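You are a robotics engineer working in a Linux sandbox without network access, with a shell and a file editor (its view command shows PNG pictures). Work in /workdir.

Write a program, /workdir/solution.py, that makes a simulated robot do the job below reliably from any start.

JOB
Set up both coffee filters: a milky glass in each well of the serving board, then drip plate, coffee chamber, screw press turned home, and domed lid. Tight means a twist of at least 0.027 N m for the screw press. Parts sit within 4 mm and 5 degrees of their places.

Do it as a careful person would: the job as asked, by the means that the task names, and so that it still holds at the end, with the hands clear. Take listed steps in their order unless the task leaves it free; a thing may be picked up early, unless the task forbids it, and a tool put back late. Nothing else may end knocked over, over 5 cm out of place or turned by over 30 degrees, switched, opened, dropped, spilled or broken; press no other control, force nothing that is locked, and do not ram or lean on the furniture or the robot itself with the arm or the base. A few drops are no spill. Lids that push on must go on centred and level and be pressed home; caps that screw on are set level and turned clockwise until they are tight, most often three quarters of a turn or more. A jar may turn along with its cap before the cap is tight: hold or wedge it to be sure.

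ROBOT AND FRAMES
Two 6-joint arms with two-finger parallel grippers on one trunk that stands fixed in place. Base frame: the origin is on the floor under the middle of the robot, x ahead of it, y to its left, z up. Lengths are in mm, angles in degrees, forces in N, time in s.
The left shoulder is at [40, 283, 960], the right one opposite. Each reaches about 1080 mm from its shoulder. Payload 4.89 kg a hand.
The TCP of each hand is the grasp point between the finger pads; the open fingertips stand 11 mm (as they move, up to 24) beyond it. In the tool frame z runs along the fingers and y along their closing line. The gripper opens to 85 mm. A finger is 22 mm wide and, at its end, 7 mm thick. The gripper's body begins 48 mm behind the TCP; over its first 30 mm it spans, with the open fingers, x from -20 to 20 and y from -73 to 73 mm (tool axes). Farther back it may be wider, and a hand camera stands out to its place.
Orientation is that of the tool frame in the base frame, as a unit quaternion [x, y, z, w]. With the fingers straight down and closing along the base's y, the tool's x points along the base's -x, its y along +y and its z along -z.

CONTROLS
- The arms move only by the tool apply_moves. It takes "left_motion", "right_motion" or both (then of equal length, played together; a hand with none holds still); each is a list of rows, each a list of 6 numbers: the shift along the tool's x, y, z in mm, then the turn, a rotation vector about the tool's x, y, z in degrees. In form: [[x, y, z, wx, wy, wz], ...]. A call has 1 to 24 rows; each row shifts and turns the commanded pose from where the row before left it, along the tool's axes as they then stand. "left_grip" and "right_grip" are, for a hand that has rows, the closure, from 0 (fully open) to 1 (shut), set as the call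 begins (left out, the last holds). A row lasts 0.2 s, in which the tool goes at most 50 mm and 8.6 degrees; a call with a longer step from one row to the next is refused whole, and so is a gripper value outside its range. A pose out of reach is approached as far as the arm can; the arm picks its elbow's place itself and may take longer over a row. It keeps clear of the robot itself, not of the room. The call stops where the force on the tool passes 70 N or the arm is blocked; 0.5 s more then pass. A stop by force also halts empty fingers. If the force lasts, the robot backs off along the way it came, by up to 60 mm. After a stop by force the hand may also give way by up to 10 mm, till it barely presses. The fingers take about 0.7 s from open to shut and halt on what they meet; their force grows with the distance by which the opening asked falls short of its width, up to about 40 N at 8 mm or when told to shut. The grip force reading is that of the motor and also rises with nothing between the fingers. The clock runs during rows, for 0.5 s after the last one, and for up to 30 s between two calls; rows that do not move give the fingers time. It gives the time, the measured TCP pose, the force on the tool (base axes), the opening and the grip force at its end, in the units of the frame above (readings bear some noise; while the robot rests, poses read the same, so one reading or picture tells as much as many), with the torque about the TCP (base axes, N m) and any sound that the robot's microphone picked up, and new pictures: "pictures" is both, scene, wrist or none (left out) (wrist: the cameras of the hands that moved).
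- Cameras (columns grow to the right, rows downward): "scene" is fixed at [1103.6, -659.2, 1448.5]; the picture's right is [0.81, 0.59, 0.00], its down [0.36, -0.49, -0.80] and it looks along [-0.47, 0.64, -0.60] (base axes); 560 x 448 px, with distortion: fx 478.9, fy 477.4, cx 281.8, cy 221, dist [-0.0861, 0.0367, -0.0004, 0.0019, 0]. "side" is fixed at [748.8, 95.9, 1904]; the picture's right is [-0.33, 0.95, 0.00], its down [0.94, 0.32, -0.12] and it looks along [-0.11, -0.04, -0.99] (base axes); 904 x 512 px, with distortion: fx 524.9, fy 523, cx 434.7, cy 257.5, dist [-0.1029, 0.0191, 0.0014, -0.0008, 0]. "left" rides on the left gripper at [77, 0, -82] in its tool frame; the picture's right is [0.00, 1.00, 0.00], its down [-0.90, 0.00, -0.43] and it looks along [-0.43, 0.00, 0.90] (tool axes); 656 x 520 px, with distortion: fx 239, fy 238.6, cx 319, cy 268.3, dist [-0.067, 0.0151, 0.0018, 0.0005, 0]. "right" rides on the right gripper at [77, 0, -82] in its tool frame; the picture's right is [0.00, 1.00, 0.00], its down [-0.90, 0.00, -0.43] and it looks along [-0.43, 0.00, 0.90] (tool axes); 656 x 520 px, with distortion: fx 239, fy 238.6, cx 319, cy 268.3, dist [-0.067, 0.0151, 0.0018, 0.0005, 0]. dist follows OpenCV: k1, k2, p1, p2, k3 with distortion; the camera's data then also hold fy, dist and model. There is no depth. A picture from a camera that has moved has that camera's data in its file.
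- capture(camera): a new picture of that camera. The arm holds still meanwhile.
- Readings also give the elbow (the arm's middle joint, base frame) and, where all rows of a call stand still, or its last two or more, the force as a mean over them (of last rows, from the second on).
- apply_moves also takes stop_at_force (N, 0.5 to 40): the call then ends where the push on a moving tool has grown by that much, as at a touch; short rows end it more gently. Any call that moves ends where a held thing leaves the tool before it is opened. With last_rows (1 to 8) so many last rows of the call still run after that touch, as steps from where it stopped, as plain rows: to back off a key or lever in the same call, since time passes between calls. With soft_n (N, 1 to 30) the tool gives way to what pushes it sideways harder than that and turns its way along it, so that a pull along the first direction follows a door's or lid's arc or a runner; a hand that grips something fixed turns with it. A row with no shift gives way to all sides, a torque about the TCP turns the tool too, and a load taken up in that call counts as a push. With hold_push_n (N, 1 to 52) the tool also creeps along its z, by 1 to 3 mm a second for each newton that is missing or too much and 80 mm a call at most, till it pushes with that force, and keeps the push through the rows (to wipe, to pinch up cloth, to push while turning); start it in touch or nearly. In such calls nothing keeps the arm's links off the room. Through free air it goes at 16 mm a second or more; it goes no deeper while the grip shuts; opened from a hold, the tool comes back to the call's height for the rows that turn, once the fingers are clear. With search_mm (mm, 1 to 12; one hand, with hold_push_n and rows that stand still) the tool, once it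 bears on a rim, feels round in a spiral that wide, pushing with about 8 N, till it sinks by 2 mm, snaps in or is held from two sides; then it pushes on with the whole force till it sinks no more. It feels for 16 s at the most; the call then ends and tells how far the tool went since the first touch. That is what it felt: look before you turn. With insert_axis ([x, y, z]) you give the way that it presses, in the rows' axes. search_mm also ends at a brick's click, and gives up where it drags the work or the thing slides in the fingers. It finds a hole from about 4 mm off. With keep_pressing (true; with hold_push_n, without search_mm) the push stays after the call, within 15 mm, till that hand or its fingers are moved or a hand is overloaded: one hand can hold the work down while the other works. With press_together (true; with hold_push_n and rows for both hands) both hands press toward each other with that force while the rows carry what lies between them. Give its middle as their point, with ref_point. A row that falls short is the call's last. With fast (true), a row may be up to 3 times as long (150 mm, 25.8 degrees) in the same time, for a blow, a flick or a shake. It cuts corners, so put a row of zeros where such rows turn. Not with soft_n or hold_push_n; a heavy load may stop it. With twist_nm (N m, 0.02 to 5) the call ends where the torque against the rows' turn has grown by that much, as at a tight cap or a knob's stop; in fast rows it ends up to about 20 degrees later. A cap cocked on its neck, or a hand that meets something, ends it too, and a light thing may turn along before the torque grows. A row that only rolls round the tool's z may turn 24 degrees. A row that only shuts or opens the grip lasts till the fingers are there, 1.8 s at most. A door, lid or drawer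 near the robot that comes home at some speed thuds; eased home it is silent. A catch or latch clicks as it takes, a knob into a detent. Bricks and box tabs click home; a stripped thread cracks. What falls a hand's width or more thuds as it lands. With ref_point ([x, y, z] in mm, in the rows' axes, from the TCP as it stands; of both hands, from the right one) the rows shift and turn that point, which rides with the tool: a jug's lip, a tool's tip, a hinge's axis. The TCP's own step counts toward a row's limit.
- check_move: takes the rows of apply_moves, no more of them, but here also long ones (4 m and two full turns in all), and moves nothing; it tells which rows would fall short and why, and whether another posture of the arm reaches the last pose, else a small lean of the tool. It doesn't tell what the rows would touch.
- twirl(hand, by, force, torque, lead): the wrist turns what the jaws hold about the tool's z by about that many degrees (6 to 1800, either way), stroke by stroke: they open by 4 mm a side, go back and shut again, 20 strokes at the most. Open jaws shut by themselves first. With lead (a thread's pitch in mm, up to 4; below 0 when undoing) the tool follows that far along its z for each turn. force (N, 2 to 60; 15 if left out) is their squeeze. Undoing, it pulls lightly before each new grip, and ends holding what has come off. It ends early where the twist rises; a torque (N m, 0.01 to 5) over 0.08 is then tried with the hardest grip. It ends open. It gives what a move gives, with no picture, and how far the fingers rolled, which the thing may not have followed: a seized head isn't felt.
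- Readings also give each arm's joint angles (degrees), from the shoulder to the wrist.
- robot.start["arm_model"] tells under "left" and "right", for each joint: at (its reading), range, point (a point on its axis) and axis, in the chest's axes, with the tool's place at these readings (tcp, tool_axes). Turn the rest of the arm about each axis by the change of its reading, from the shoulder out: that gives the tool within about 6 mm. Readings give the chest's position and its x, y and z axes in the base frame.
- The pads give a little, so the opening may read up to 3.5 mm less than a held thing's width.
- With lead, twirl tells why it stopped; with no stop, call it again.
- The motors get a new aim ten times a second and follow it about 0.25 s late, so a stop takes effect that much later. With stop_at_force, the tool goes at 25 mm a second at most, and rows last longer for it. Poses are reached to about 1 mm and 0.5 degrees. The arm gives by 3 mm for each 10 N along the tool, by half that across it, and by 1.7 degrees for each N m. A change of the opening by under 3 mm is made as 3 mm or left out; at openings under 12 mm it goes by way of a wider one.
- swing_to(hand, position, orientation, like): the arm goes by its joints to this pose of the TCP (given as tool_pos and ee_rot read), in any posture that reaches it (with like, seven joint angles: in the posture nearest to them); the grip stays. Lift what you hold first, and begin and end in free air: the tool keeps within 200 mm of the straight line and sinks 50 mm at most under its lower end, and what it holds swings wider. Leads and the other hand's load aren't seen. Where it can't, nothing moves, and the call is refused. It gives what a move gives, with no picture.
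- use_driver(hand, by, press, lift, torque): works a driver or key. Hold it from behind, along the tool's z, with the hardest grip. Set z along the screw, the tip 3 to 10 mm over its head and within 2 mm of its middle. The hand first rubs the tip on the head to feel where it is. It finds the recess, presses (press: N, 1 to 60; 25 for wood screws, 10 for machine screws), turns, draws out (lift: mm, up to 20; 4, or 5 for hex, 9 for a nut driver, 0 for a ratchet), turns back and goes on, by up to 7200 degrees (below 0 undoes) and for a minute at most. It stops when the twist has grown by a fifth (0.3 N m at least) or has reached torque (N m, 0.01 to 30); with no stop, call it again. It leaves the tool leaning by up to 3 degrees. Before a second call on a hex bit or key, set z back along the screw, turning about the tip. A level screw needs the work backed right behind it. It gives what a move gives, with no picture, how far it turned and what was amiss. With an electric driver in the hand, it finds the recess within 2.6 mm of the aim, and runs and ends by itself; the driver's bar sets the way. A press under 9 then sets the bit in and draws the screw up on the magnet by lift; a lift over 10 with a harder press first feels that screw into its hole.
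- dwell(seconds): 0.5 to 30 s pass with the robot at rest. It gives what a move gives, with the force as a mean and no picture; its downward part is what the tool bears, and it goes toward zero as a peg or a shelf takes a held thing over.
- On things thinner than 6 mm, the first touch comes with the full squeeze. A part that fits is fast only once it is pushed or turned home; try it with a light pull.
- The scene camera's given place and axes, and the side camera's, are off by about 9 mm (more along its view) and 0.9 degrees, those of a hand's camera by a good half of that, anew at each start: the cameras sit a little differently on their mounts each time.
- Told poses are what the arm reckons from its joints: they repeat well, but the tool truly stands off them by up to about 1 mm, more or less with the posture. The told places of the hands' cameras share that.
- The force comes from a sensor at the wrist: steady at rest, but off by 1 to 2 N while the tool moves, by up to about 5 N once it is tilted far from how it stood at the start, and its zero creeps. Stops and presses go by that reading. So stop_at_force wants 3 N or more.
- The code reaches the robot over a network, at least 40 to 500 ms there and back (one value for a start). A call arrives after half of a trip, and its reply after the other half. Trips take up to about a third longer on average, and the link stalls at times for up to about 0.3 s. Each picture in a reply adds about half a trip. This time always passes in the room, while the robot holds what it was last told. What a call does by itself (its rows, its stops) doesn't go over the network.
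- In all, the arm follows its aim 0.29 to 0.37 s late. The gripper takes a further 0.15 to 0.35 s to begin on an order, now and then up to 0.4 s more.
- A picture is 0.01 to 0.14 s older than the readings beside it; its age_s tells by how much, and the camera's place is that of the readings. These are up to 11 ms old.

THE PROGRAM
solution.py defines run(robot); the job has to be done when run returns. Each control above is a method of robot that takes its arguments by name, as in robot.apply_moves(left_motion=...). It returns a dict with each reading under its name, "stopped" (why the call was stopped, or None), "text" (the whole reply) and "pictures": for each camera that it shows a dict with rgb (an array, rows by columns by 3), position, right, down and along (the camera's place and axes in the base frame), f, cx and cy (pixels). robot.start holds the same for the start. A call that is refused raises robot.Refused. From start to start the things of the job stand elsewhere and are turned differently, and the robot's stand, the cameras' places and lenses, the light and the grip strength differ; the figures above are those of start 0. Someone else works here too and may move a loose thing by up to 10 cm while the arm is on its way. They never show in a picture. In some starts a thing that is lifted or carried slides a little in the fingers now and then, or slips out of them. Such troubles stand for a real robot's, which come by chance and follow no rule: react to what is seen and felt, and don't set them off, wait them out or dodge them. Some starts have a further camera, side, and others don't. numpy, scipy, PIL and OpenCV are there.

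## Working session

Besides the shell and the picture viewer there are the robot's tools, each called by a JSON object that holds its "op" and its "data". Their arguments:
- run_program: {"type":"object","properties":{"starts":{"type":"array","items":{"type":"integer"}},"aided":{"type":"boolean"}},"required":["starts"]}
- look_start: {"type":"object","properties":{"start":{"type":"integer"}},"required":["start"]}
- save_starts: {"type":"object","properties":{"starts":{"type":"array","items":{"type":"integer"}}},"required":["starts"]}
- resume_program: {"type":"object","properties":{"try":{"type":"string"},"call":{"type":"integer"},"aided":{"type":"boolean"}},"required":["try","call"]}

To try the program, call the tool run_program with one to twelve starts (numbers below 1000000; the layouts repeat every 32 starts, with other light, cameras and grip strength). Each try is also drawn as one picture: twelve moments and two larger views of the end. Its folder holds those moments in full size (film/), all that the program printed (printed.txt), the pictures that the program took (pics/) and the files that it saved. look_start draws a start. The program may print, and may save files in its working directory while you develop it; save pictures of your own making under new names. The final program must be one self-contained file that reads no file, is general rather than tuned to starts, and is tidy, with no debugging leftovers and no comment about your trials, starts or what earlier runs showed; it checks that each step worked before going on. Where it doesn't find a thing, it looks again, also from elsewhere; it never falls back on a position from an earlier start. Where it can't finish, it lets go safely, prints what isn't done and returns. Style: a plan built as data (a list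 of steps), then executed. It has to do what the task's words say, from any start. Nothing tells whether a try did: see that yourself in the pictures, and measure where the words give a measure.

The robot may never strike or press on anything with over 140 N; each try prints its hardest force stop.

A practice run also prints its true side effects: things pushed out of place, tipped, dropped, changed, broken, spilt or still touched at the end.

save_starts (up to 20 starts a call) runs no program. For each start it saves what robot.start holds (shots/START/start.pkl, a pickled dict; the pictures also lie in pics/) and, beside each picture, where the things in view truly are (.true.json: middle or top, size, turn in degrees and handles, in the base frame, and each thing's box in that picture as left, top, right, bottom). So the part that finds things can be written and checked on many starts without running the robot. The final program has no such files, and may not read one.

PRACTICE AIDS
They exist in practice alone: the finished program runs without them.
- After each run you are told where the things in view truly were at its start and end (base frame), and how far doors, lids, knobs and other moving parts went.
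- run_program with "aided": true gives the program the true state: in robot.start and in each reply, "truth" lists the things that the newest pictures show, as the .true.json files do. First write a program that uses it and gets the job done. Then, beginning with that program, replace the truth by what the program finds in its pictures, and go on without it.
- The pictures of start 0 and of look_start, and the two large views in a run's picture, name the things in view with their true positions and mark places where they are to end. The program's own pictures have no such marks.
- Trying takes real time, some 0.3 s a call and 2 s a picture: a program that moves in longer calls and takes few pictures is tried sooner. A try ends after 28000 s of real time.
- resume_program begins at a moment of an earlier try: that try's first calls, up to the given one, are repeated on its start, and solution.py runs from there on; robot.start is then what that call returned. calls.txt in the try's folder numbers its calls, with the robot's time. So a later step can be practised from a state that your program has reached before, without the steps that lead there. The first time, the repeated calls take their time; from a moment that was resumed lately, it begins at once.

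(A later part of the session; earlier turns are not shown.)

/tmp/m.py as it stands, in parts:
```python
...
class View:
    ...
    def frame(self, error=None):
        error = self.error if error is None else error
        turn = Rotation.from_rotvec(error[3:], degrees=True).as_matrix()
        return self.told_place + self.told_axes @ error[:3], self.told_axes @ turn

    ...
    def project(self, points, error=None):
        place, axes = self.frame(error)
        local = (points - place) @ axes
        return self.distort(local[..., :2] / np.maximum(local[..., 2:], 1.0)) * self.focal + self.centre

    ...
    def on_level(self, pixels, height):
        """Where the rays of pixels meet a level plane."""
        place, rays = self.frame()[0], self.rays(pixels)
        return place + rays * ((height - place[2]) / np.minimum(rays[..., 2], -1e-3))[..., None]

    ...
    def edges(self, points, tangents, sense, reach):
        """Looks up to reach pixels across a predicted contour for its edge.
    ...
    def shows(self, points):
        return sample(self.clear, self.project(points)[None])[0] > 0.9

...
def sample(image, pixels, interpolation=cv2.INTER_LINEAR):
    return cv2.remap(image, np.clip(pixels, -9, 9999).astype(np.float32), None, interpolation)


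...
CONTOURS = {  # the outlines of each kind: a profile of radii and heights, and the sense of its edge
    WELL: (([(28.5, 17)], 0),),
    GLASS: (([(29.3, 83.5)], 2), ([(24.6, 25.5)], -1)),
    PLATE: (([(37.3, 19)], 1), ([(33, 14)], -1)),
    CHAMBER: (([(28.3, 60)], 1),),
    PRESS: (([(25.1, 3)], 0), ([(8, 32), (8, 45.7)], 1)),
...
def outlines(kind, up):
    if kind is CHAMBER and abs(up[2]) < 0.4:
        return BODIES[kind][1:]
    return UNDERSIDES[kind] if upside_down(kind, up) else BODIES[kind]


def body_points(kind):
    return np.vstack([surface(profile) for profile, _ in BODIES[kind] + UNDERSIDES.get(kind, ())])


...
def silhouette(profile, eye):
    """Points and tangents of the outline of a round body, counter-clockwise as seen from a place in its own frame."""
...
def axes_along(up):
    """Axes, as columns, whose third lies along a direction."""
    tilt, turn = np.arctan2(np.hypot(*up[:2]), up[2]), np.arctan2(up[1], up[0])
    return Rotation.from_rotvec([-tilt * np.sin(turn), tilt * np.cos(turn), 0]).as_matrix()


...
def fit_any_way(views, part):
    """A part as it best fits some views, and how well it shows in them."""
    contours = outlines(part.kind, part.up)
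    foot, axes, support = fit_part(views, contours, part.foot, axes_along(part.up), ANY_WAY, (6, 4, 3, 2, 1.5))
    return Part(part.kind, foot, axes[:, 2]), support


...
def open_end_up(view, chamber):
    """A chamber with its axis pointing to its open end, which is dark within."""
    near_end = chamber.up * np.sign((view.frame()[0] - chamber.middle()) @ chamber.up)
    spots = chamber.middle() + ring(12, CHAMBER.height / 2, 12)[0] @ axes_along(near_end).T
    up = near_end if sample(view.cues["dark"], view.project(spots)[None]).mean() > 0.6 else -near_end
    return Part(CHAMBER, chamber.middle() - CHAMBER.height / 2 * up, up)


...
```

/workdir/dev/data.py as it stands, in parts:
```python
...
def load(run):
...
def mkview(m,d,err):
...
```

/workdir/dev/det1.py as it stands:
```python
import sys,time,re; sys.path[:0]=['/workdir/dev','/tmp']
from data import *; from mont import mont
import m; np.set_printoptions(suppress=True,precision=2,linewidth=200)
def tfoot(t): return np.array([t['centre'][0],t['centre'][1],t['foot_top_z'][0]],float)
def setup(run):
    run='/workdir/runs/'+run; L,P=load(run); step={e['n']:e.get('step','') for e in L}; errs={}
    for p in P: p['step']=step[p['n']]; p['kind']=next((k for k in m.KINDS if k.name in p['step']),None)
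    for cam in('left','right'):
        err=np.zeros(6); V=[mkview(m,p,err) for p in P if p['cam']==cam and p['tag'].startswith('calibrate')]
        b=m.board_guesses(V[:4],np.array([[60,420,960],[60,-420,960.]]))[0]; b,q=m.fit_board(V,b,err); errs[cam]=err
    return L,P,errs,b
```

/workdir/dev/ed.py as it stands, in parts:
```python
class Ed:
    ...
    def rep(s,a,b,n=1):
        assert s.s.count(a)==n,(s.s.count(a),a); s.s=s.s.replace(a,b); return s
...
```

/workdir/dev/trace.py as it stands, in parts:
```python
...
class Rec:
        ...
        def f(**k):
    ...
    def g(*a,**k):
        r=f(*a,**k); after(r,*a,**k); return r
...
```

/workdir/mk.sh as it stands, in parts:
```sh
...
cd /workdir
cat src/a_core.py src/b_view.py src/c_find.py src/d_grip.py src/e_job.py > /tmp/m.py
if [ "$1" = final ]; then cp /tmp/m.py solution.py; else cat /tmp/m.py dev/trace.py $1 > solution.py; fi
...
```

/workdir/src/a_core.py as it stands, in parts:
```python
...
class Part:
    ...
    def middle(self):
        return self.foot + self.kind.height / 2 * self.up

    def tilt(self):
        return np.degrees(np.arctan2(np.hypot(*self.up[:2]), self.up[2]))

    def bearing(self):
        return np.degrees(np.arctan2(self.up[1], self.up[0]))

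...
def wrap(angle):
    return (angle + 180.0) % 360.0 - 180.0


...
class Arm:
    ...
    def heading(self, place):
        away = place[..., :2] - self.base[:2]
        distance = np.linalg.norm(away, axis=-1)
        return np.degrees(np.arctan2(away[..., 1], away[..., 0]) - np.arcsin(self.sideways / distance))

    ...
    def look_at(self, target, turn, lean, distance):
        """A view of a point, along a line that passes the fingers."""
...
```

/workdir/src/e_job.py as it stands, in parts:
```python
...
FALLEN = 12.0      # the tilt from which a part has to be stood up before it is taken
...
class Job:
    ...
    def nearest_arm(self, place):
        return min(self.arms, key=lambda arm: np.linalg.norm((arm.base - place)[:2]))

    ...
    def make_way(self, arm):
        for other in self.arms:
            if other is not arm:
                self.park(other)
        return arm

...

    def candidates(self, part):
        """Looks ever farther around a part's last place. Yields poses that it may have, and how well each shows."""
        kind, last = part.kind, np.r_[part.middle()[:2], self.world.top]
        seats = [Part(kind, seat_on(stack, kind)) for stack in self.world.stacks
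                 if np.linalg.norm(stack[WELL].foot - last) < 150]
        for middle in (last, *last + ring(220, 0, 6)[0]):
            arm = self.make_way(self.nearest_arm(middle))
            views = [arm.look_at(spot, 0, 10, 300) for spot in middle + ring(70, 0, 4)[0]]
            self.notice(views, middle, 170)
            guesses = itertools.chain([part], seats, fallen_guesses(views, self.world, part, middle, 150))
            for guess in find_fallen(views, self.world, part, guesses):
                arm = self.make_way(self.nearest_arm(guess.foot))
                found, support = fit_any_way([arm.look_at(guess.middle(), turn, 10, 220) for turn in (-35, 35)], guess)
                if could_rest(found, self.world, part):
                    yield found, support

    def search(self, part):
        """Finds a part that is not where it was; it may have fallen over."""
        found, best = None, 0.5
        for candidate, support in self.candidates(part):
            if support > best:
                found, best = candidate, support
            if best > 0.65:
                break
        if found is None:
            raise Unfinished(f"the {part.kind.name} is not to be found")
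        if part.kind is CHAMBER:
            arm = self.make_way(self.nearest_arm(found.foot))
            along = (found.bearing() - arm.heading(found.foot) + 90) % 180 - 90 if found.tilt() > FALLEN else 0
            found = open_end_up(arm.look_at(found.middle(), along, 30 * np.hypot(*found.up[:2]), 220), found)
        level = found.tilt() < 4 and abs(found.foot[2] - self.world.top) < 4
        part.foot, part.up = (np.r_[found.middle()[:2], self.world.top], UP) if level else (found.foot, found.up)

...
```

```bash
cd /workdir && cat > dev/confirm3.py <<'E'
import sys; sys.path[:0]=['/workdir/dev']
from det1 import *
import pickle,itertools
C=sum((pickle.load(open('/tmp/confirm%d.pkl'%i,'rb')) for i in range(3)),[])
def points(V,contours,foot,ax,reach=1.5):
    rows=[]
    for (vi,v),(ci,(pr,sense)) in itertools.product(enumerate(V),enumerate(contours)):
        pts,tan=m.silhouette(pr,(v.frame()[0]-foot)@ax); W=foot+pts@ax.T
        px,nm,w=v.edges(W,tan@ax.T,sense,reach); miss=abs(np.sum((v.project(W)-px)*nm,1))
        rows.append(np.c_[np.full(len(w),vi),np.full(len(w),ci),np.degrees(np.arctan2(nm[:,1],nm[:,0])),w,miss,v.shows(W)])
    return np.vstack(rows)
for c in C:
    k=next(k for k in m.KINDS if k.name==c['kind']); V=[mkview(m,g,c['errs'][g['cam']]) for g in c['G']]; ax=m.axes_along(c['up'])
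    c['R']=points(V,m.outlines(k,c['up']),c['foot'],ax)
    c['knob']=points(V,[m.CONTOURS[k][-1]],c['foot'],ax)
    p=m.Part(k,c['foot'],c['up'])
    # agreement of the two views on the plane of the counter, behind the part
    body=c['foot']+m.body_points(k)@ax.T; nc=[]
    for a,b in((0,1),(1,0)):
        hull=cv2.convexHull(V[a].project(body).astype(np.float32)); mask=np.zeros(V[a].rgb.shape[:2],np.uint8); cv2.fillConvexPoly(mask,hull.astype(np.int32),1)
        yy,xx=np.nonzero(mask); px=np.c_[xx,yy].astype(float)[::3]
        if len(px)<10: nc.append(0); continue
        G=V[a].on_level(px,c['top']); ok=V[b].shows(G)&V[a].shows(G)
        A=m.sample(V[a].smooth,px[None])[0][ok]; B=m.sample(V[b].smooth,V[b].project(G)[None])[0][ok]
        d=np.log((A+8)/(B+8)); nc.append(np.median(abs(d.mean(1))) if ok.sum()>10 else 0)
    c['par']=np.mean(nc)
    c['open']=[abs(c['up']@(v.frame()[0]-p.middle()))/np.linalg.norm(v.frame()[0]-p.middle()) for v in V]
    c['chroma']=np.mean([np.median(np.ptp(np.log((m.sample(v.smooth,v.project(body[::7])[None])[0]+8)/(np.median(v.smooth[v.clear>.9],axis=0)+8)),axis=1)) for v in V])
    del c['G']
pickle.dump(C,open('/tmp/confirm_all.pkl','wb'))
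E
python3 dev/confirm3.py && cat > dev/confirm4.py <<'E'
import pickle,numpy as np
C=pickle.load(open('/tmp/confirm_all.pkl','rb'))
def hit(R,wmin=0.15): return (R[:,4]<0.7)&(R[:,3]>wmin)
def cur(c): R=c['R']; return hit(R).sum()/max(R[:,5].sum(),25)
def wsum(c): R=c['R']; return (hit(R)*R[:,3]).sum()/max(R[:,5].sum(),25)
def iso(c,weighted=False):
    R=c['R']; n=np.c_[np.cos(np.radians(R[:,2])),np.sin(np.radians(R[:,2]))]; out=0; tot=0
    for v in(0,1):
        s=R[:,0]==v; h=hit(R)[s]*(R[s,3] if weighted else 1); out+=2*np.linalg.eigvalsh((n[s]*h[:,None]).T@n[s])[0]; tot+=R[s,5].sum()
    return out/max(tot,25)
def isow(c): return iso(c,True)
def geo(c): return np.sqrt(cur(c)*iso(c))
def par(c): return c['par']
M=[cur,wsum,iso,isow,geo,par]
if __name__=='__main__':
  print([f.__name__ for f in M])
  def line(c): return '%s %4d %-14s tilt %3.0f/%s d %3.0f | '%(c['run'],c['n'],c['kind'],np.degrees(np.arccos(c['up'][2])),c['ttilt'],c['d'])+' '.join('%.2f'%f(c) for f in M)+' open %.2f %.2f chroma %.2f knob %.2f'%(*c['open'],c['chroma'],hit(c['knob']).sum()/max(10,c['knob'][:,5].sum()))
  T=[c for c in C if c['d']<5 and (c['ttilt']>5 or cur(c)<0.66)]
  for c in sorted(T,key=iso)[:40]: print(line(c))
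  print()
  F=[c for c in C if c['d']>25]
  for c in sorted(F,key=lambda c:-iso(c))[:25]: print(line(c))
E
python3 dev/confirm4.py
```

```text
['cur', 'wsum', 'iso', 'isow', 'geo', 'par']
043_start66  726 domed lid      tilt 125/133 d   3 | 0.48 0.35 0.22 0.14 0.32 0.24 open 0.28 0.62 chroma 0.04 knob 0.10
043_start66  836 domed lid      tilt 131/133 d   1 | 0.48 0.36 0.26 0.19 0.36 0.25 open 0.40 0.71 chroma 0.05 knob 0.29
043_start66  780 domed lid      tilt 131/133 d   1 | 0.49 0.37 0.27 0.17 0.36 0.23 open 0.41 0.71 chroma 0.05 knob 0.19
043_start66  508 domed lid      tilt 131/133 d   1 | 0.46 0.34 0.28 0.18 0.36 0.26 open 0.41 0.72 chroma 0.05 knob 0.21
043_start66  454 domed lid      tilt 132/133 d   1 | 0.52 0.40 0.28 0.20 0.38 0.23 open 0.43 0.73 chroma 0.05 knob 0.23
043_start66  904 domed lid      tilt 131/132 d   1 | 0.47 0.33 0.30 0.20 0.37 0.27 open 0.40 0.71 chroma 0.05 knob 0.19
043_start66  764 domed lid      tilt 133/133 d   1 | 0.54 0.42 0.30 0.22 0.40 0.24 open 0.42 0.74 chroma 0.05 knob 0.21
043_start66  910 domed lid      tilt 132/132 d   1 | 0.56 0.41 0.31 0.21 0.42 0.25 open 0.41 0.71 chroma 0.05 knob 0.19
043_start66  582 domed lid      tilt 132/133 d   2 | 0.50 0.35 0.31 0.19 0.39 0.29 open 0.41 0.73 chroma 0.05 knob 0.25
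043_start66  710 domed lid      tilt 132/133 d   1 | 0.54 0.40 0.32 0.20 0.41 0.24 open 0.42 0.73 chroma 0.05 knob 0.17
043_start66  702 domed lid      tilt 132/133 d   1 | 0.55 0.41 0.32 0.21 0.41 0.25 open 0.42 0.73 chroma 0.04 knob 0.17
043_start66  826 domed lid      tilt 132/133 d   1 | 0.55 0.42 0.32 0.22 0.42 0.23 open 0.43 0.73 chroma 0.05 knob 0.15
025_start1  218 screw press    tilt 105/109 d   5 | 0.53 0.42 0.32 0.27 0.41 0.31 open 0.14 0.52 chroma 0.05 knob 0.75
043_start66  600 domed lid      tilt 132/133 d   1 | 0.55 0.43 0.32 0.22 0.42 0.22 open 0.43 0.73 chroma 0.04 knob 0.19
043_start66  732 domed lid      tilt 132/133 d   2 | 0.55 0.42 0.34 0.22 0.43 0.24 open 0.42 0.73 chroma 0.05 knob 0.15
029_start1   26 domed lid      tilt 133/133 d   3 | 0.55 0.45 0.40 0.34 0.47 0.25 open 0.52 0.82 chroma 0.03 knob 0.12
025_start2  181 screw press    tilt 111/109 d   1 | 0.83 0.61 0.47 0.35 0.62 0.22 open 0.30 0.59 chroma 0.06 knob 0.62
043_start66  150 drip plate     tilt   0/0 d   0 | 0.62 0.56 0.48 0.42 0.55 0.21 open 0.94 0.93 chroma 0.14 knob 0.59
030_start2   11 screw press    tilt 111/109 d   2 | 0.82 0.61 0.49 0.35 0.63 0.22 open 0.30 0.60 chroma 0.06 knob 0.65
024_start9   34 milky glass    tilt  87/87 d   2 | 0.76 0.60 0.50 0.36 0.61 0.08 open 0.11 0.33 chroma 0.09 knob 0.27
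039_start65  426 domed lid      tilt 131/133 d   4 | 0.63 0.48 0.50 0.37 0.56 0.16 open 0.77 0.87 chroma 0.04 knob 0.08
024_start0   35 milky glass    tilt  87/87 d   1 | 0.75 0.57 0.51 0.38 0.62 0.14 open 0.40 0.30 chroma 0.07 knob 0.24
024_start4   50 milky glass    tilt  87/87 d   2 | 0.67 0.43 0.52 0.32 0.59 0.17 open 0.39 0.12 chroma 0.09 knob 0.20
030_start2   26 screw press    tilt 110/109 d   2 | 0.90 0.76 0.52 0.45 0.69 0.17 open 0.14 0.52 chroma 0.06 knob 0.88
039_start65  464 domed lid      tilt 132/133 d   2 | 0.62 0.47 0.53 0.38 0.57 0.15 open 0.78 0.87 chroma 0.04 knob 0.08
043_start66  142 drip plate     tilt   0/0 d   0 | 0.65 0.58 0.54 0.46 0.59 0.27 open 0.93 0.93 chroma 0.14 knob 0.62
043_start66  124 drip plate     tilt   0/0 d   1 | 0.64 0.58 0.54 0.46 0.59 0.31 open 0.94 0.94 chroma 0.14 knob 0.64
028_start1   44 domed lid      tilt 130/133 d   2 | 0.64 0.56 0.54 0.48 0.59 0.49 open 0.88 0.66 chroma 0.11 knob 0.15
043_start66  162 drip plate     tilt   0/0 d   1 | 0.63 0.56 0.55 0.46 0.59 0.39 open 0.93 0.94 chroma 0.14 knob 0.63
043_start66  132 drip plate     tilt   0/0 d   1 | 0.64 0.58 0.55 0.46 0.60 0.31 open 0.94 0.93 chroma 0.14 knob 0.64
031_start1   27 domed lid      tilt 130/133 d   2 | 0.70 0.59 0.57 0.47 0.63 0.45 open 0.86 0.79 chroma 0.10 knob 0.25
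024_start4   35 milky glass    tilt  87/87 d   1 | 0.84 0.61 0.58 0.38 0.69 0.11 open 0.12 0.28 chroma 0.09 knob 0.26
043_start66  184 coffee chamber tilt   2/0 d   2 | 0.63 0.58 0.58 0.54 0.60 0.42 open 0.92 0.92 chroma 0.07 knob 0.99
025_start1  160 coffee chamber tilt   1/0 d   2 | 0.65 0.58 0.61 0.55 0.63 0.62 open 0.93 0.92 chroma 0.06 knob 1.00
043_start66  192 coffee chamber tilt   2/0 d   2 | 0.66 0.60 0.61 0.55 0.64 0.44 open 0.92 0.92 chroma 0.07 knob 1.00
024_start9  150 screw press    tilt  38/39 d   1 | 0.80 0.76 0.67 0.61 0.73 0.29 open 0.76 0.96 chroma 0.08 knob 0.98
024_start0  137 screw press    tilt  34/34 d   1 | 0.79 0.65 0.71 0.57 0.75 0.21 open 0.68 0.91 chroma 0.07 knob 0.94
026_start3   25 drip plate     tilt 180/180 d   2 | 0.78 0.76 0.76 0.75 0.77 0.02 open 0.94 0.94 chroma 0.19 knob 0.03
027_start3   31 drip plate     tilt 179/180 d   1 | 0.78 0.76 0.77 0.75 0.77 0.01 open 0.93 0.93 chroma 0.21 knob 0.03
025_start1  132 coffee chamber tilt  89/89 d   2 | 0.89 0.75 0.77 0.61 0.83 0.19 open 0.20 0.22 chroma 0.05 knob 0.64

025_start1  415 domed lid      tilt  19/180 d  30 | 0.58 0.54 0.48 0.45 0.53 0.71 open 0.77 0.81 chroma 0.09 knob 0.35
026_start3   19 drip plate     tilt 172/180 d  95 | 0.55 0.39 0.47 0.32 0.51 0.15 open 0.88 0.83 chroma 0.07 knob 0.08
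025_start1  115 coffee chamber tilt  12/89 d 196 | 0.52 0.42 0.46 0.35 0.49 0.62 open 0.93 0.98 chroma 0.07 knob 0.14
043_start66  889 domed lid      tilt  16/0 d 219 | 0.56 0.49 0.44 0.38 0.49 0.62 open 0.74 0.78 chroma 0.07 knob 0.27
043_start66  813 domed lid      tilt  15/0 d 219 | 0.49 0.42 0.42 0.34 0.46 0.62 open 0.76 0.78 chroma 0.07 knob 0.27
025_start1  117 coffee chamber tilt  90/89 d  26 | 0.47 0.30 0.40 0.24 0.43 0.26 open 0.34 0.03 chroma 0.08 knob 0.18
027_start3   25 drip plate     tilt 173/180 d  88 | 0.47 0.25 0.39 0.19 0.42 0.05 open 0.83 0.86 chroma 0.06 knob 0.14
039_start64  181 screw press    tilt 126/0 d 188 | 0.44 0.33 0.38 0.27 0.41 0.15 open 0.70 0.83 chroma 0.04 knob 0.27
043_start65  423 domed lid      tilt 139/0 d 249 | 0.43 0.24 0.36 0.19 0.40 0.17 open 0.74 0.93 chroma 0.12 knob 0.25
043_start66  685 domed lid      tilt   6/0 d 224 | 0.40 0.31 0.35 0.27 0.38 0.54 open 0.91 0.87 chroma 0.06 knob 0.40
039_start64  229 screw press    tilt  49/0 d 454 | 0.44 0.27 0.35 0.19 0.39 0.05 open 0.83 0.87 chroma 0.02 knob 0.29
039_start64  183 screw press    tilt  61/0 d 448 | 0.40 0.23 0.33 0.17 0.37 0.03 open 0.66 0.76 chroma 0.03 knob 0.12
039_start64  205 screw press    tilt  62/0 d 177 | 0.49 0.37 0.33 0.24 0.40 0.16 open 0.75 0.45 chroma 0.06 knob 0.23
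039_start64  207 screw press    tilt  90/0 d  31 | 0.45 0.31 0.32 0.19 0.38 0.73 open 0.23 0.33 chroma 0.08 knob 0.35
043_start66  867 domed lid      tilt 128/132 d 220 | 0.39 0.23 0.32 0.16 0.35 0.77 open 0.92 0.79 chroma 0.04 knob 0.04
039_start65  456 domed lid      tilt   0/0 d 107 | 0.38 0.22 0.31 0.19 0.34 0.42 open 0.93 0.93 chroma 0.06 knob 0.29
043_start66  467 domed lid      tilt 127/133 d 213 | 0.39 0.20 0.31 0.16 0.34 0.55 open 0.82 0.56 chroma 0.03 knob 0.10
039_start65  434 domed lid      tilt  18/0 d 113 | 0.44 0.37 0.30 0.22 0.36 0.49 open 0.80 0.92 chroma 0.05 knob 0.25
038_start65  355 screw press    tilt  74/0 d 177 | 0.47 0.36 0.30 0.20 0.37 0.13 open 0.57 0.49 chroma 0.05 knob 0.38
039_start64  139 screw press    tilt  46/0 d 226 | 0.39 0.18 0.29 0.11 0.34 0.33 open 0.93 0.99 chroma 0.07 knob 0.38
043_start66  554 domed lid      tilt  38/133 d 174 | 0.43 0.37 0.29 0.23 0.36 0.65 open 0.42 0.53 chroma 0.05 knob 0.15
039_start64  253 screw press    tilt  69/0 d  79 | 0.42 0.31 0.29 0.19 0.35 0.14 open 0.62 0.58 chroma 0.31 knob 0.15
043_start66  479 domed lid      tilt 117/0 d 263 | 0.41 0.19 0.28 0.13 0.34 0.08 open 0.84 0.75 chroma 0.06 knob 0.12
039_start64  131 screw press    tilt 134/0 d  30 | 0.44 0.34 0.28 0.18 0.35 0.60 open 0.73 0.92 chroma 0.08 knob 0.27
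043_start66  537 domed lid      tilt 107/133 d 260 | 0.35 0.20 0.28 0.13 0.31 0.07 open 0.38 0.30 chroma 0.04 knob 0.38
```

```bash
cd /workdir && ls dev && tail -40 runs/031_start1/solution.py | cut -c1-260 && grep -n "PRACTICE\|thud" runs/043_start66/trace.txt | cut -c1-200 | head -20
```

```text
aided1.py
aided2.py
calls.py
confirm1.py
confirm1b.py
confirm2.py
confirm3.py
confirm4.py
creep.py
data.py
det0.py
det1.py
e0.npy
e1.py
e2.py
e3.py
e4.py
e5.py
ed.py
exp_peck.py
exp_peck2.py
exp_twist.py
fallen.py
fallen2.py
final_off.py
holdstat.py
holdtest.py
holdtest2.py
lib0.py
mkresume.py
mont.py
presstest.py
rec.py
shovetest.py
stubview.py
trace.py
vis0.py
x_aside.py
x_drop.py
x_drop2.py
x_drop3.py
x_lean.py
x_reset.py
x_undo.py
def _h0(r,h,g,v):
    h.first_seat=h.seat; ts=_true_seat(h,v); h.true0=ts[1] if len(ts)>1 else np.zeros(3); R.say('   hold',h.seat,'bias',h.bias,*ts)
_wrap(Hold,'__init__',_h0)
def _sup(r,h,v):
    ts=_true_seat(h,v)
    if len(ts)>1: ts=('true',ts[1]-h.true0,ts[2])
    R.say('   support',h.kind.name,float(r),*ts,loud=r<0.5 or (len(ts)>1 and (np.linalg.norm(ts[1])>2.8 or ts[2]>2)))
_wrap(Hold,'support',_sup)
_follow=Hold.follow
def _f(h,v):
    old=h.seat; _follow(h,v)
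    if h.seat is not old: R.say('   SLID',h.seat-h.first_seat,float(h.measure(v,h.seat+h.bias,0.1)[1]),loud=True)
Hold.follow=_f
_make_plan=make_plan
def make_plan():
    def traced(s):
        def act(job,*a):
            R.step=s.title; R.say('==',s.title); t=_time.process_time(); s.action(job,*a); R.say('   cpu',_time.process_time()-t)
        return Step(s.title,act,s.arguments)
    return [traced(s) for s in _make_plan()]
_run=run
def run(robot):
    global R
    R=Rec(robot); np.set_printoptions(suppress=True,linewidth=200)
    try: _run(R)
    except Exception: R.say(traceback.format_exc()); raise
    finally:
        import resource; R.say('max rss MB',resource.getrusage(0).ru_maxrss//1024,'cpu',_time.process_time())
        pickle.dump(R.log,open('log.pkl','wb')); open('trace.txt','w').write('\n'.join(R.lines)+'\n')

def _fake(job):
    K={k.name:k for k in KINDS}; job.take_board(np.array([641.7081022174323, -156.26603201377276, 800.1343888773572, -0.0])); job.high_up=1060.0
    for arm in job.arms: arm.camera_error[:]={'left': [4.233712438270825, 3.9664002184267093, 5.183152158006765, -0.3808322169528418, 0.36213059804455183, -0.409776995679945], 'right': [-0.27943480542888144, 1.7489092451893808, -5.0075069981676394, -0.14978932
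    w=job.world; w.clutter=np.reshape([[761.9, -340.7, 80.0, 830.0], [1148.9, -310.7, 41.0, 830.0], [569.9, -349.7, 71.0, 860.0], [914.9, -301.7, 35.0, 900.0], [389.9, -349.7, 86.0, 870.0], [1088.9, -298.7, 35.0, 875.0]],(-1,4)); w.places=[np.array(p) for _,p 
    for title in ['set the milky glass of filter 1', 'set the milky glass of filter 2', 'set the drip plate of filter 1', 'set the drip plate of filter 2', 'set the coffee chamber of filter 1', 'set the coffee chamber of filter 2', 'set the screw press of filt
        k=[k for k in KINDS if k.name in title][0]; st=w.stacks[int(title.split('filter ')[1][0])-1]
        st[k]=Part(k,st[GOES_ON[k]].foot+(HOME_RISE if 'turn' in title else k.rise)*UP)
    arm=min(job.arms,key=lambda a:np.linalg.norm(a.pose[:3]-[625.9, -178.8, 978.1])); job.withdraw(arm,40)
    part=Part(LID,np.r_[[625.9, -178.8],w.top]); w.loose.append(part); job.search(part); job.carry_to(w.stacks[0],part)
_make_plan=lambda:[Step('resume',_fake)]
78: 67   236s PRACTICE plate taken off
172:214   802s PRACTICE press let go in the chamber
217:334  1035s PRACTICE press not seen
257:443  1251s PRACTICE lid dropped beside
258:445  1256s !! set_part/carry_to/put/grip None ['heard: thud']
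273:508  1569s PRACTICE shove first
```

```bash
cd /workdir && cat dev/mkresume.py && sed -n 250,300p runs/043_start66/trace.txt | cut -c1-200; sed -n 440,452p runs/043_start66/calls.txt | cut -c1-150
```

```text
# mkresume.py RUN CALL KIND -> /tmp/xr.py : fakes the Job's knowledge at that call from the truth, searches for KIND, and goes on with the plan
import sys; sys.path[:0]=['/workdir/dev']
from det1 import *
run,n,kname=sys.argv[1],int(sys.argv[2]),sys.argv[3]; L,P,errs,b=setup(run); kind=getattr(m,kname)
wells={}
for cam in errs: wells[cam]=m.wells_of(m.fit_board([mkview(m,p,errs[cam]) for p in P if p['cam']==cam and p['tag'].startswith('calibrate')],b)[0])
tr=open('/workdir/runs/%s/trace.txt'%run).read().split('\n')
num=lambda l:[float(x) for x in l[l.index('[')+1:l.index(']')].split()]
first=[(l.split('part ')[1].split(' [')[0],num(l)) for l in tr if '   part ' in l]; clutter=[num(l) for l in tr if '   clutter' in l]
B=[num(l) for l in tr if ' board [' in l and l.count('[')==2]; board=np.r_[b[:3],B[0][3]]
done=[l.split('== ')[1] for l in tr if '== ' in l and int(l.split()[0])<n]; drop=[num(l) for l in tr if 'LET GO' in l and int(l.split()[0])==n][0]
took=[num(l) for l in tr if 'reach True' in l and int(l.split()[0])<=n]; kinds=[]; 
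for l in tr:
    if '== ' in l: cur=l
    if 'reach True' in l and int(l.split()[0])<=n: kinds.append((cur,num(l)))
loose=list(first); seen=set()
for cur,at in kinds:
    if cur not in seen: seen.add(cur); loose.remove(min([p for p in loose if p[0] in cur],key=lambda p:np.linalg.norm(np.subtract(p[1][:2],at[:2]))))
open('/tmp/xr.py','w').write(f'''
def _fake(job):
    K={{k.name:k for k in KINDS}}; job.take_board(np.array({board.tolist()})); job.high_up=1060.0
    for arm in job.arms: arm.camera_error[:]={ {c:e.tolist() for c,e in errs.items()} }[arm.side]; arm.wells=np.array({ {c:w.tolist() for c,w in wells.items()} }[arm.side])
    w=job.world; w.clutter=np.reshape({clutter},(-1,4)); w.places=[np.array(p) for _,p in {first}]; w.loose=[Part(K[k],np.array(p)) for k,p in {loose}]
    for title in {done[3:-1]}:
        k=[k for k in KINDS if k.name in title][0]; st=w.stacks[int(title.split('filter ')[1][0])-1]
        st[k]=Part(k,st[GOES_ON[k]].foot+(HOME_RISE if 'turn' in title else k.rise)*UP)
    arm=min(job.arms,key=lambda a:np.linalg.norm(a.pose[:3]-{drop})); job.withdraw(arm,40)
    part=Part({kname},np.r_[{drop[:2]},w.top]); w.loose.append(part); job.search(part); job.carry_to(w.stacks[{int(done[-1][-1])-1}],part)
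_make_plan=lambda:[Step('resume',_fake)]
''')
print(done[-1],loose)
439  1238s    again domed lid [ 792.1 -173.6  800.2] moved [0.5 0.4] err [0.1 1.4 0.7] tilt 0
440  1242s    again domed lid [ 792.2 -173.5  800.2] moved [0.1 0. ] err [0.2 1.5 0.7] tilt 0
441  1244s    again domed lid [ 792.3 -173.5  800.2] moved [0.1 0.1] err [0.3 1.5 0.7] tilt 0
441  1244s   reach True right cost 10.00 [ 789.7 -173.9  852.1    8.6   10. ]
442  1246s    hold [ 6.   0.2 51.9] 9.69 bias [ 0.1  0.  -0.3] 0.75 true [ 0.1 -1.3 -0.3] 0
443  1251s    support domed lid 0.68 true [0.4 0.1 0.7] 0
443  1251s    again coffee chamber [854.6 -66.8 895.2] moved [-0.2 -0. ] err [-0.4  1.2  0.2] tilt 0
443  1251s PRACTICE lid dropped beside
445  1256s !! set_part/carry_to/put/grip None ['heard: thud']
454  1297s   confirm domed lid 0.51 [ 778.9 -120.6  820.5] 131.82
457  1309s   confirm domed lid 0.45 [789.2  38.8 810.8] 110.08
460  1322s   confirm domed lid 0.60 [787.6 -29.2 821.4] 116.18
467  1358s   confirm domed lid 0.27 [926.4  28.6 862. ] 129.05
469  1366s   confirm domed lid 0.28 [954.6  23.9 836. ] 135.03
471  1374s   confirm domed lid 0.35 [1004.5   16.1  830.9] 116.45
477  1407s   confirm domed lid 0.49 [936.1 116.9 808.5] 127.18
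479  1415s   confirm domed lid 0.54 [975.4 164.8 830. ] 118.58
482  1428s   confirm domed lid 0.39 [1022.3  -22.1  821.1] 128.20
494  1494s   confirm domed lid 0.58 [620.5 -52.8 820.6] 117.57
500  1528s   confirm domed lid 0.46 [ 784.5 -122.7  827.9] 130.35
502  1536s   confirm domed lid 0.31 [ 749.  -112.1  821.6] 116.53
508  1569s   confirm domed lid 0.47 [ 778.4 -120.2  820.1] 131.14
508  1569s   searched domed lid [787.6 -29.2 821.4] 116.18 err [ 8.6 91.8  2.4] tilt 133
508  1569s PRACTICE shove first
508  1569s   shove left [777.5  41.5 848.1 -33.5  30. ] [777.5 -43.5 848.1 -33.5  30. ]
522  1631s   confirm domed lid 0.61 [792.5 -29.6 811.4] 116.23
525  1644s   confirm domed lid 0.61 [791.6  49.1 811.1] 113.76
528  1656s   confirm domed lid 0.48 [783.3   3.  823.4] 118.20
535  1694s   confirm domed lid 0.30 [931.9  20.4 859.7] 130.24
537  1702s   confirm domed lid 0.37 [999.5  15.9 836.9] 113.83
539  1710s   confirm domed lid 0.20 [948.2  44.8 825.1] 131.25
545  1744s   confirm domed lid 0.45 [943.4 129.6 826. ] 116.97
551  1778s   confirm domed lid 0.49 [795.8  65.9 812.6] 118.49
554  1790s   confirm domed lid 0.35 [873.6 -73.6 954.1] 35.54
561  1827s   confirm domed lid 0.38 [893.9  66.2 955.6] 16.30
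564  1839s   confirm domed lid 0.41 [791.6 -79.  816.7] 126.47
567  1850s   confirm domed lid 0.46 [613.2  29.6 826.5] 127.50
574  1887s   confirm domed lid 0.61 [ 617.1 -152.2  829.1] 117.71
576  1895s   confirm domed lid 0.42 [794.1 -71.8 811.8] 124.88
582  1929s   confirm domed lid 0.54 [ 778.7 -120.2  820.1] 131.32
584  1938s   confirm domed lid 0.30 [ 959.5 -240.7  828.2] 134.43
584  1938s   searched domed lid [ 617.1 -152.2  829.1] 117.71 err [-161.9  -31.2   10.1] tilt 133
584  1938s   turnover right 55.61 [ 623.7 -152.2  840.7   -0.6   45. ] [ 621.8 -151.1  826.9   13.1  -40. ]
600  2017s   confirm domed lid 0.52 [ 779.1 -120.5  819.9] 131.85
602  2025s   confirm domed lid 0.60 [784.8 -38.3 826.2] 116.77
609  2064s   confirm domed lid 0.56 [784.   60.4 822. ] 119.76
612  2076s   confirm domed lid 0.61 [783.3 -30.  829.3] 117.04
619  2111s   confirm domed lid 0.35 [613.7 112.6 824.8] 127.59
630  2168s   confirm domed lid 0.33 [ 593.5 -215.9  837.6] 121.61
632  2176s   confirm domed lid 0.42 [ 611.3 -160.6  829.6] 128.23
636  2187s   searched domed lid [783.3 -30.  829.3] 117.04 err [ 4.3 91.  10.3] tilt 133
440 1241.5 s apply_moves
441 1244.4 s apply_moves
442 1246.5 s apply_moves
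443 1250.8 s apply_moves
444 1254.8 s apply_moves
445 1256.5 s apply_moves
446 1258.4 s apply_moves
447 1260.2 s apply_moves
448 1262.5 s apply_moves
449 1264.9 s apply_moves
450 1267.5 s apply_moves
451 1270.2 s apply_moves
452 1272.8 s apply_moves
```

```bash
cd /workdir && python3 - <<'E'
import sys; sys.path.insert(0,'dev')
from ed import Ed
with Ed('e_job.py') as e:
    e.rep('''    def candidates(self, part):
''','''    def facing_views(self, part, asides):
        """Views of a part from the side to which its upper end points, so that its rims do not show edge-on."""
        arm = self.make_way(self.nearest_arm(part.foot))
        turn, lean = wrap(part.bearing() + 180 * (part.up[2] > 0) - arm.heading(part.foot)), 20
        if np.hypot(*part.up[:2]) < 0.4:
            turn, lean = 0, 10
        elif abs(turn) > 100:
            turn, lean = wrap(turn + 180), -40
        return [arm.look_at(part.middle(), turn + aside, lean, 220) for aside in asides]

    def candidates(self, part):
''')
    e.rep('''                arm = self.make_way(self.nearest_arm(guess.foot))
                found, support = fit_any_way([arm.look_at(guess.middle(), turn, 10, 220) for turn in (-35, 35)], guess)
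''','''                found, support = fit_any_way(self.facing_views(guess, (-35, 35)), guess)
''')
    e.rep('''            arm = self.make_way(self.nearest_arm(found.foot))
            along = (found.bearing() - arm.heading(found.foot) + 90) % 180 - 90 if found.tilt() > FALLEN else 0
            found = open_end_up(arm.look_at(found.middle(), along, 30 * np.hypot(*found.up[:2]), 220), found)
''','''            found = open_end_up(*self.facing_views(found, (0,)), found)
''')
    e.rep("if best > 0.65:","if best > 0.61:")
E
sed -e 's/LET GO/heard: thud/' -e "s/drop=\[num(l) for l in tr if 'heard: thud' in l and int(l.split()\[0\])==n\]\[0\]/drop=[float(x) for x in sys.argv[4:7]]/" dev/mkresume.py > dev/mkresume2.py; python3 dev/calls.py 043_start66 444 450; python3 dev/mkresume2.py 043_start66 449 LID 815 -85 1000; cat /tmp/xr.py | cut -c1-300
```

```text
444 1255s set_part/carry_to/put r 7 [809.4, -68.8, 1020.1] 15 10 w 16.8 43.1 [-0.8, 0.6, -0.3]  
445 1256s set_part/carry_to/put/grip r 1 [809.4, -68.9, 1020.1] 15 10 w 40.1 0.0 [-0.8, 0.5, 0.1]  
446 1258s _to/put_aside/release/grip r 1 [809.4, -68.9, 1020.1] 15 10 w 37.2 0.0 [-0.9, 0.6, 0.0]  
447 1260s put_aside/release/withdraw r 4 [810.3, -68.8, 1046.2] 15 10 w 37.2 0.0 [-1.7, 0.1, -1.2]  
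448 1262s put_aside/release/withdraw r 3 [810.1, -68.4, 1060.7] 15 10 w 85.2 0.0 [-1.0, 0.7, -1.1]  []
449 1265s ndidates/look_at/look_from r 6 [860.1, -73.6, 1016.8] 14 10 w 85.2 0.1 [-1.7, 1.3, 0.0]  []
450 1268s ndidates/look_at/look_from r 7 [790.5, -6.9, 1017.5] 20 10 w 85.2 0.1 [-0.8, 0.2, -0.6]  []
set the domed lid of filter 1 [('domed lid', [718.1, 133.7, 800.2])]

def _fake(job):
    K={k.name:k for k in KINDS}; job.take_board(np.array([855.0674574154255, -9.385800248278935, 800.7887095075488, 90.0])); job.high_up=1060.0
    for arm in job.arms: arm.camera_error[:]={'left': [-0.7853627827647013, 4.387212762982151, -2.7894722945251877, 0.00817448426097163, 0.2845765986755034, 0.3806832419269626], 'right': [-2.5467604523738014, -2.35440100261099, -17.377676035563717, -0.1381150211412042, 0.28449614601199164, -0.271297
    w=job.world; w.clutter=np.reshape([[1039.4, 108.8, 80.0, 830.2], [1048.4, -80.2, 71.0, 860.2], [1006.4, 498.8, 41.0, 830.2], [997.4, 264.8, 35.0, 900.2], [1051.4, -257.2, 86.0, 870.2], [1177.4, 171.8, 53.0, 830.2]],(-1,4)); w.places=[np.array(p) for _,p in [('milky glass', [891.0, -201.9, 800.2]
    for title in ['set the milky glass of filter 1', 'set the milky glass of filter 2', 'set the drip plate of filter 1', 'set the drip plate of filter 2', 'set the coffee chamber of filter 1', 'set the coffee chamber of filter 2', 'set the screw press of filter 1', 'turn the screw press of filter 1
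        k=[k for k in KINDS if k.name in title][0]; st=w.stacks[int(title.split('filter ')[1][0])-1]
        st[k]=Part(k,st[GOES_ON[k]].foot+(HOME_RISE if 'turn' in title else k.rise)*UP)
    arm=min(job.arms,key=lambda a:np.linalg.norm(a.pose[:3]-[815.0, -85.0, 1000.0])); job.withdraw(arm,40)
    part=Part(LID,np.r_[[815.0, -85.0],w.top]); w.loose.append(part); job.search(part); job.carry_to(w.stacks[0],part)
_make_plan=lambda:[Step('resume',_fake)]
```

```bash
cd /workdir && python3 - <<'E'
import sys; sys.path.insert(0,'dev')
from ed import Ed
with Ed('e_job.py') as e:
    e.rep("- arm.heading(part.foot)), 20","- arm.heading(part.foot)), 25")
    e.rep("wrap(turn + 180), -40","wrap(turn + 180), -45")
E
./mk.sh /tmp/xr.py
```

```text
(no output)
```

{"op": "resume_program", "data": {"try": "043_start66", "call": 448, "aided": true}}

```text
start 66: the program ran to its end; ended at 1944 s after 147 calls; force stops 0; side effects: none; picture: runs/044_start66/film.png
truly, at the start (base frame, mm): milky glass middle [892.0, 227.0, 842.0], turned -102.0 degrees; drip plate middle [824.0, 347.0, 809.0], turned 61.0 degrees; coffee chamber middle [708.0, 349.0, 830.0], turned 28.0 degrees; domed lid middle [718.0, 133.0, 818.0], turned -56.0 degrees; milky glass middle [891.0, -202.0, 842.0], turned -100.0 degrees; drip plate middle [888.0, -325.0, 809.0], turned 170.0 degrees; coffee chamber middle [725.0, -310.0, 830.0], turned 151.0 degrees; domed lid middle [792.0, -175.0, 818.0], turned -162.0 degrees; screw press middle [712.0, -52.0, 823.0], turned -160.0 degrees; screw press middle [729.0, 31.0, 823.0], turned 96.0 degrees; serving board middle [855.0, -10.0, 809.0], turned -90.0 degrees; pork piece middle [1022.0, -260.0, 824.0], turned -90.0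 degrees
truly, at the end (base frame, mm): milky glass middle [855.0, 48.0, 850.0], turned -117.0 degrees; drip plate middle [856.0, 47.0, 896.0], turned -128.0 degrees; coffee chamber middle [855.0, 47.0, 925.0], turned -56.0 degrees; domed lid middle [718.0, 133.0, 818.0], turned -56.0 degrees; milky glass middle [855.0, -68.0, 850.0], turned -92.0 degrees; drip plate middle [855.0, -67.0, 896.0], turned 100.0 degrees; coffee chamber middle [855.0, -68.0, 925.0], turned 85.0 degrees; domed lid middle [855.0, -68.0, 968.0], turned -116.0 degrees; screw press middle [855.0, -68.0, 940.0], turned 131.0 degrees; screw press middle [855.0, 47.0, 940.0], turned 11.0 degrees
truly, parts that move: utensil drawer slides from 0 (shut) to 315 (open) mm: 0 at the start, 0 to 0 on the way, 0 at the end; spoon drawer slides from 0 (shut) to 315 (open) mm: 0 at the start, 0 to 0 on the way, 0 at the end
[-1.2 -0.2  4.3] tilt 133
 10  1309s   turnover None
 10  1309s   shove right [ 848.2 -133.   848.7  101.6   30. ] [ 763.2 -133.   848.7  101.6   30. ]
 23  1372s   confirm domed lid 0.57 [ 750.8 -110.2  820.6] 130.80
 26  1384s   confirm domed lid 0.30 [791.2  35.3 820.7] 124.08
 29  1395s   confirm domed lid 0.27 [779.9 -39.9 835.6] 118.98
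 36  1436s   confirm domed lid 0.28 [972.2  20.7 806. ] 130.38
 39  1449s   confirm domed lid 0.23 [1004.5   10.3  827.8] 119.40
 42  1461s   confirm domed lid 0.00 [990.9 -85.8 823.2] 139.23
 49  1501s   confirm domed lid 0.00 [935.1 135.  817.8] 128.89
 52  1512s   confirm domed lid 0.38 [748.  -98.5 828.4] 109.24
 55  1524s   confirm domed lid 0.38 [962.4  86.1 819.9] 121.79
 61  1556s   confirm domed lid 0.32 [676.9 128.6 822.1] 130.15
 63  1565s   confirm domed lid 0.17 [622.  216.2 821. ] 124.04
 78  1654s   confirm domed lid 0.39 [ 948.4 -227.4  811.8] 124.96
 80  1662s   confirm domed lid 0.38 [ 978.9 -218.4  835.3] 124.13
 80  1662s   searched domed lid [ 750.8 -110.2  820.6] 130.80 err [-0.2  0.8  2.6] tilt 132
 80  1662s   turnover right 67.99 [ 755.7 -110.7  834.7   -5.2   45. ] [ 741.2 -163.8  826.6  -49.6  -50. ]
 86  1698s !! carry_to/pick/stand_up/turn_over stopped in row 11 (right hand): the force on the tool changed by as much as was asked; the commanded pose now lies on the row's line, as far along as the
 93  1716s   MOVED domed lid [ 742.  -164.   800.8] [ 745.  -154.1  800.8] err [-0.   0.9  1.3] tilt 0
 95  1742s   searched domed lid [ 745.  -154.   819.3] 0.00 err [-0.   1.   1.3] tilt 0
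100  1756s !! carry_to/put/sight_seat/look_from stopped in row 8 (right hand): the held thing left the tool; the commanded pose is now the measured one []
115  1833s   searched domed lid [ 783.7 -137.4  827.6] 15.10 err [-0.3  0.6  0.6] tilt 16
115  1833s   turnover right 5.32 [ 784.9 -136.4  821.8   40.5   15. ] [ 752.5 -174.4  829.3    9.     0. ]
130  1895s   searched domed lid [ 754.2 -176.6  819.3] 0.00 err [0.2 1.4 1.3] tilt 0
132  1901s    again domed lid None [ 754.1 -176.6  800.8] err [ 40.1 -53.6   1.3] tilt 0
133  1903s   reach False right cost 10.00 [ 751.6 -176.9  852.7    8.8   10. ]
134  1906s   MOVED domed lid [ 754.1 -176.6  800.8] [ 714.8 -121.6  800.8] err [0.8 1.4 1.3] tilt 0
134  1906s   reach False right cost 11.80 [ 712.4 -120.7  852.7  -21.2   10. ]
139  1923s    support domed lid 0.68 true [0.8 0.1 1.7] 1
140  1928s    support domed lid 0.62 true [0.3 0.9 1. ] 1
Both filters are set up.
```

```bash
cd /workdir && head -12 runs/044_start66/trace.txt | cut -c1-200 && cat > dev/confirm5.py <<'E'
import sys; sys.path[:0]=['/workdir/dev']
from confirm4 import *
def per(c):
    R=c['R']; return [hit(R)[R[:,1]==i].sum()/max(R[R[:,1]==i,5].sum(),15) for i in np.unique(R[:,1])]
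g=lambda c:np.exp(np.mean(np.log(np.array(per(c))+1e-3)))
def line(c): return '%s %4d %-14s tilt %3.0f/%s d %3.0f | cur %.2f gm %.2f'%(c['run'],c['n'],c['kind'],np.degrees(np.arccos(c['up'][2])),c['ttilt'],c['d'],cur(c),g(c))+str(np.round(per(c),2))+' open %.2f %.2f'%tuple(c['open'])
T=[c for c in C if c['d']<5 and not(c['run']=='043_start66' and c['kind']=='domed lid')]
for c in sorted(T,key=g)[:22]: print(line(c))
print()
F=[c for c in C if c['d']>25 and max(c['open'])>0.5]
for c in sorted(F,key=lambda c:-cur(c))[:16]: print(line(c))
E
python3 dev/confirm5.py
```

```text
  1  1262s == resume
 10  1309s   confirm domed lid 0.68 [ 777.8 -121.2  823.3] 129.99
 10  1309s   searched domed lid [ 777.8 -121.2  823.3] 129.99 err [-1.2 -0.2  4.3] tilt 133
 10  1309s   turnover None
 10  1309s   shove right [ 848.2 -133.   848.7  101.6   30. ] [ 763.2 -133.   848.7  101.6   30. ]
 23  1372s   confirm domed lid 0.57 [ 750.8 -110.2  820.6] 130.80
 26  1384s   confirm domed lid 0.30 [791.2  35.3 820.7] 124.08
 29  1395s   confirm domed lid 0.27 [779.9 -39.9 835.6] 118.98
 36  1436s   confirm domed lid 0.28 [972.2  20.7 806. ] 130.38
 39  1449s   confirm domed lid 0.23 [1004.5   10.3  827.8] 119.40
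 42  1461s   confirm domed lid 0.00 [990.9 -85.8 823.2] 139.23
 49  1501s   confirm domed lid 0.00 [935.1 135.  817.8] 128.89
029_start1   26 domed lid      tilt 133/133 d   3 | cur 0.55 gm 0.51[0.76 0.34] open 0.52 0.82
043_start66  184 coffee chamber tilt   2/0 d   2 | cur 0.63 gm 0.52[0.99 0.28] open 0.92 0.92
025_start1  160 coffee chamber tilt   1/0 d   2 | cur 0.65 gm 0.55[1.  0.3] open 0.93 0.92
043_start66  192 coffee chamber tilt   2/0 d   2 | cur 0.66 gm 0.56[1.   0.32] open 0.92 0.92
025_start1  218 screw press    tilt 105/109 d   5 | cur 0.53 gm 0.58[0.44 0.75] open 0.14 0.52
033_start42  132 coffee chamber tilt   1/0 d   0 | cur 0.67 gm 0.58[1.   0.33] open 0.93 0.93
024_start9  123 coffee chamber tilt   1/0 d   2 | cur 0.68 gm 0.59[1.   0.35] open 0.92 0.92
043_start65  157 coffee chamber tilt   1/0 d   3 | cur 0.67 gm 0.60[0.96 0.38] open 0.92 0.92
033_start40  128 coffee chamber tilt   1/0 d   1 | cur 0.68 gm 0.60[0.99 0.37] open 0.92 0.92
043_start66  150 drip plate     tilt   0/0 d   0 | cur 0.62 gm 0.62[0.65 0.59] open 0.94 0.93
039_start65  464 domed lid      tilt 132/133 d   2 | cur 0.62 gm 0.62[0.68 0.57] open 0.78 0.87
025_start2  154 coffee chamber tilt   1/0 d   1 | cur 0.70 gm 0.63[1.   0.39] open 0.92 0.92
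039_start65  426 domed lid      tilt 131/133 d   4 | cur 0.63 gm 0.63[0.72 0.54] open 0.77 0.87
025_start2  127 coffee chamber tilt   2/0 d   2 | cur 0.67 gm 0.63[0.89 0.44] open 0.93 0.93
043_start66  162 drip plate     tilt   0/0 d   1 | cur 0.63 gm 0.63[0.62 0.63] open 0.93 0.94
028_start1   44 domed lid      tilt 130/133 d   2 | cur 0.64 gm 0.64[0.66 0.62] open 0.88 0.66
043_start66  124 drip plate     tilt   0/0 d   1 | cur 0.64 gm 0.64[0.64 0.64] open 0.94 0.94
043_start66  132 drip plate     tilt   0/0 d   1 | cur 0.64 gm 0.64[0.64 0.64] open 0.94 0.93
043_start66  142 drip plate     tilt   0/0 d   0 | cur 0.65 gm 0.65[0.68 0.62] open 0.93 0.93
024_start4   50 milky glass    tilt  87/87 d   2 | cur 0.67 gm 0.67[0.62 0.72 0.68] open 0.39 0.12
031_start1   27 domed lid      tilt 130/133 d   2 | cur 0.70 gm 0.69[0.8  0.59] open 0.86 0.79
027_start3   31 drip plate     tilt 179/180 d   1 | cur 0.78 gm 0.75[1.   0.56] open 0.93 0.93

025_start1  415 domed lid      tilt  19/180 d  30 | cur 0.58 gm 0.49[0.68 0.35] open 0.77 0.81
043_start66  889 domed lid      tilt  16/0 d 219 | cur 0.56 gm 0.43[0.68 0.27] open 0.74 0.78
026_start3   19 drip plate     tilt 172/180 d  95 | cur 0.55 gm 0.52[0.74 0.36] open 0.88 0.83
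025_start1  115 coffee chamber tilt  12/89 d 196 | cur 0.52 gm 0.51[0.59 0.44] open 0.93 0.98
043_start66  813 domed lid      tilt  15/0 d 219 | cur 0.49 gm 0.40[0.58 0.27] open 0.76 0.78
039_start64  205 screw press    tilt  62/0 d 177 | cur 0.49 gm 0.37[0.59 0.23] open 0.75 0.45
038_start65  355 screw press    tilt  74/0 d 177 | cur 0.47 gm 0.44[0.51 0.38] open 0.57 0.49
043_start66  134 drip plate     tilt 122/0 d  78 | cur 0.47 gm 0.43[0.29 0.64] open 0.63 0.80
027_start3   25 drip plate     tilt 173/180 d  88 | cur 0.47 gm 0.47[0.49 0.44] open 0.83 0.86
038_start65  393 screw press    tilt 107/0 d 271 | cur 0.45 gm 0.25[0.59 0.1 ] open 0.45 0.64
043_start65  427 domed lid      tilt 127/0 d  36 | cur 0.44 gm 0.44[0.52 0.37] open 0.28 0.55
039_start64  131 screw press    tilt 134/0 d  30 | cur 0.44 gm 0.37[0.51 0.27] open 0.73 0.92
039_start64  181 screw press    tilt 126/0 d 188 | cur 0.44 gm 0.37[0.51 0.27] open 0.70 0.83
039_start64  229 screw press    tilt  49/0 d 454 | cur 0.44 gm 0.38[0.5  0.29] open 0.83 0.87
039_start65  434 domed lid      tilt  18/0 d 113 | cur 0.44 gm 0.36[0.52 0.25] open 0.80 0.92
043_start66  554 domed lid      tilt  38/133 d 174 | cur 0.43 gm 0.28[0.55 0.15] open 0.42 0.53
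```

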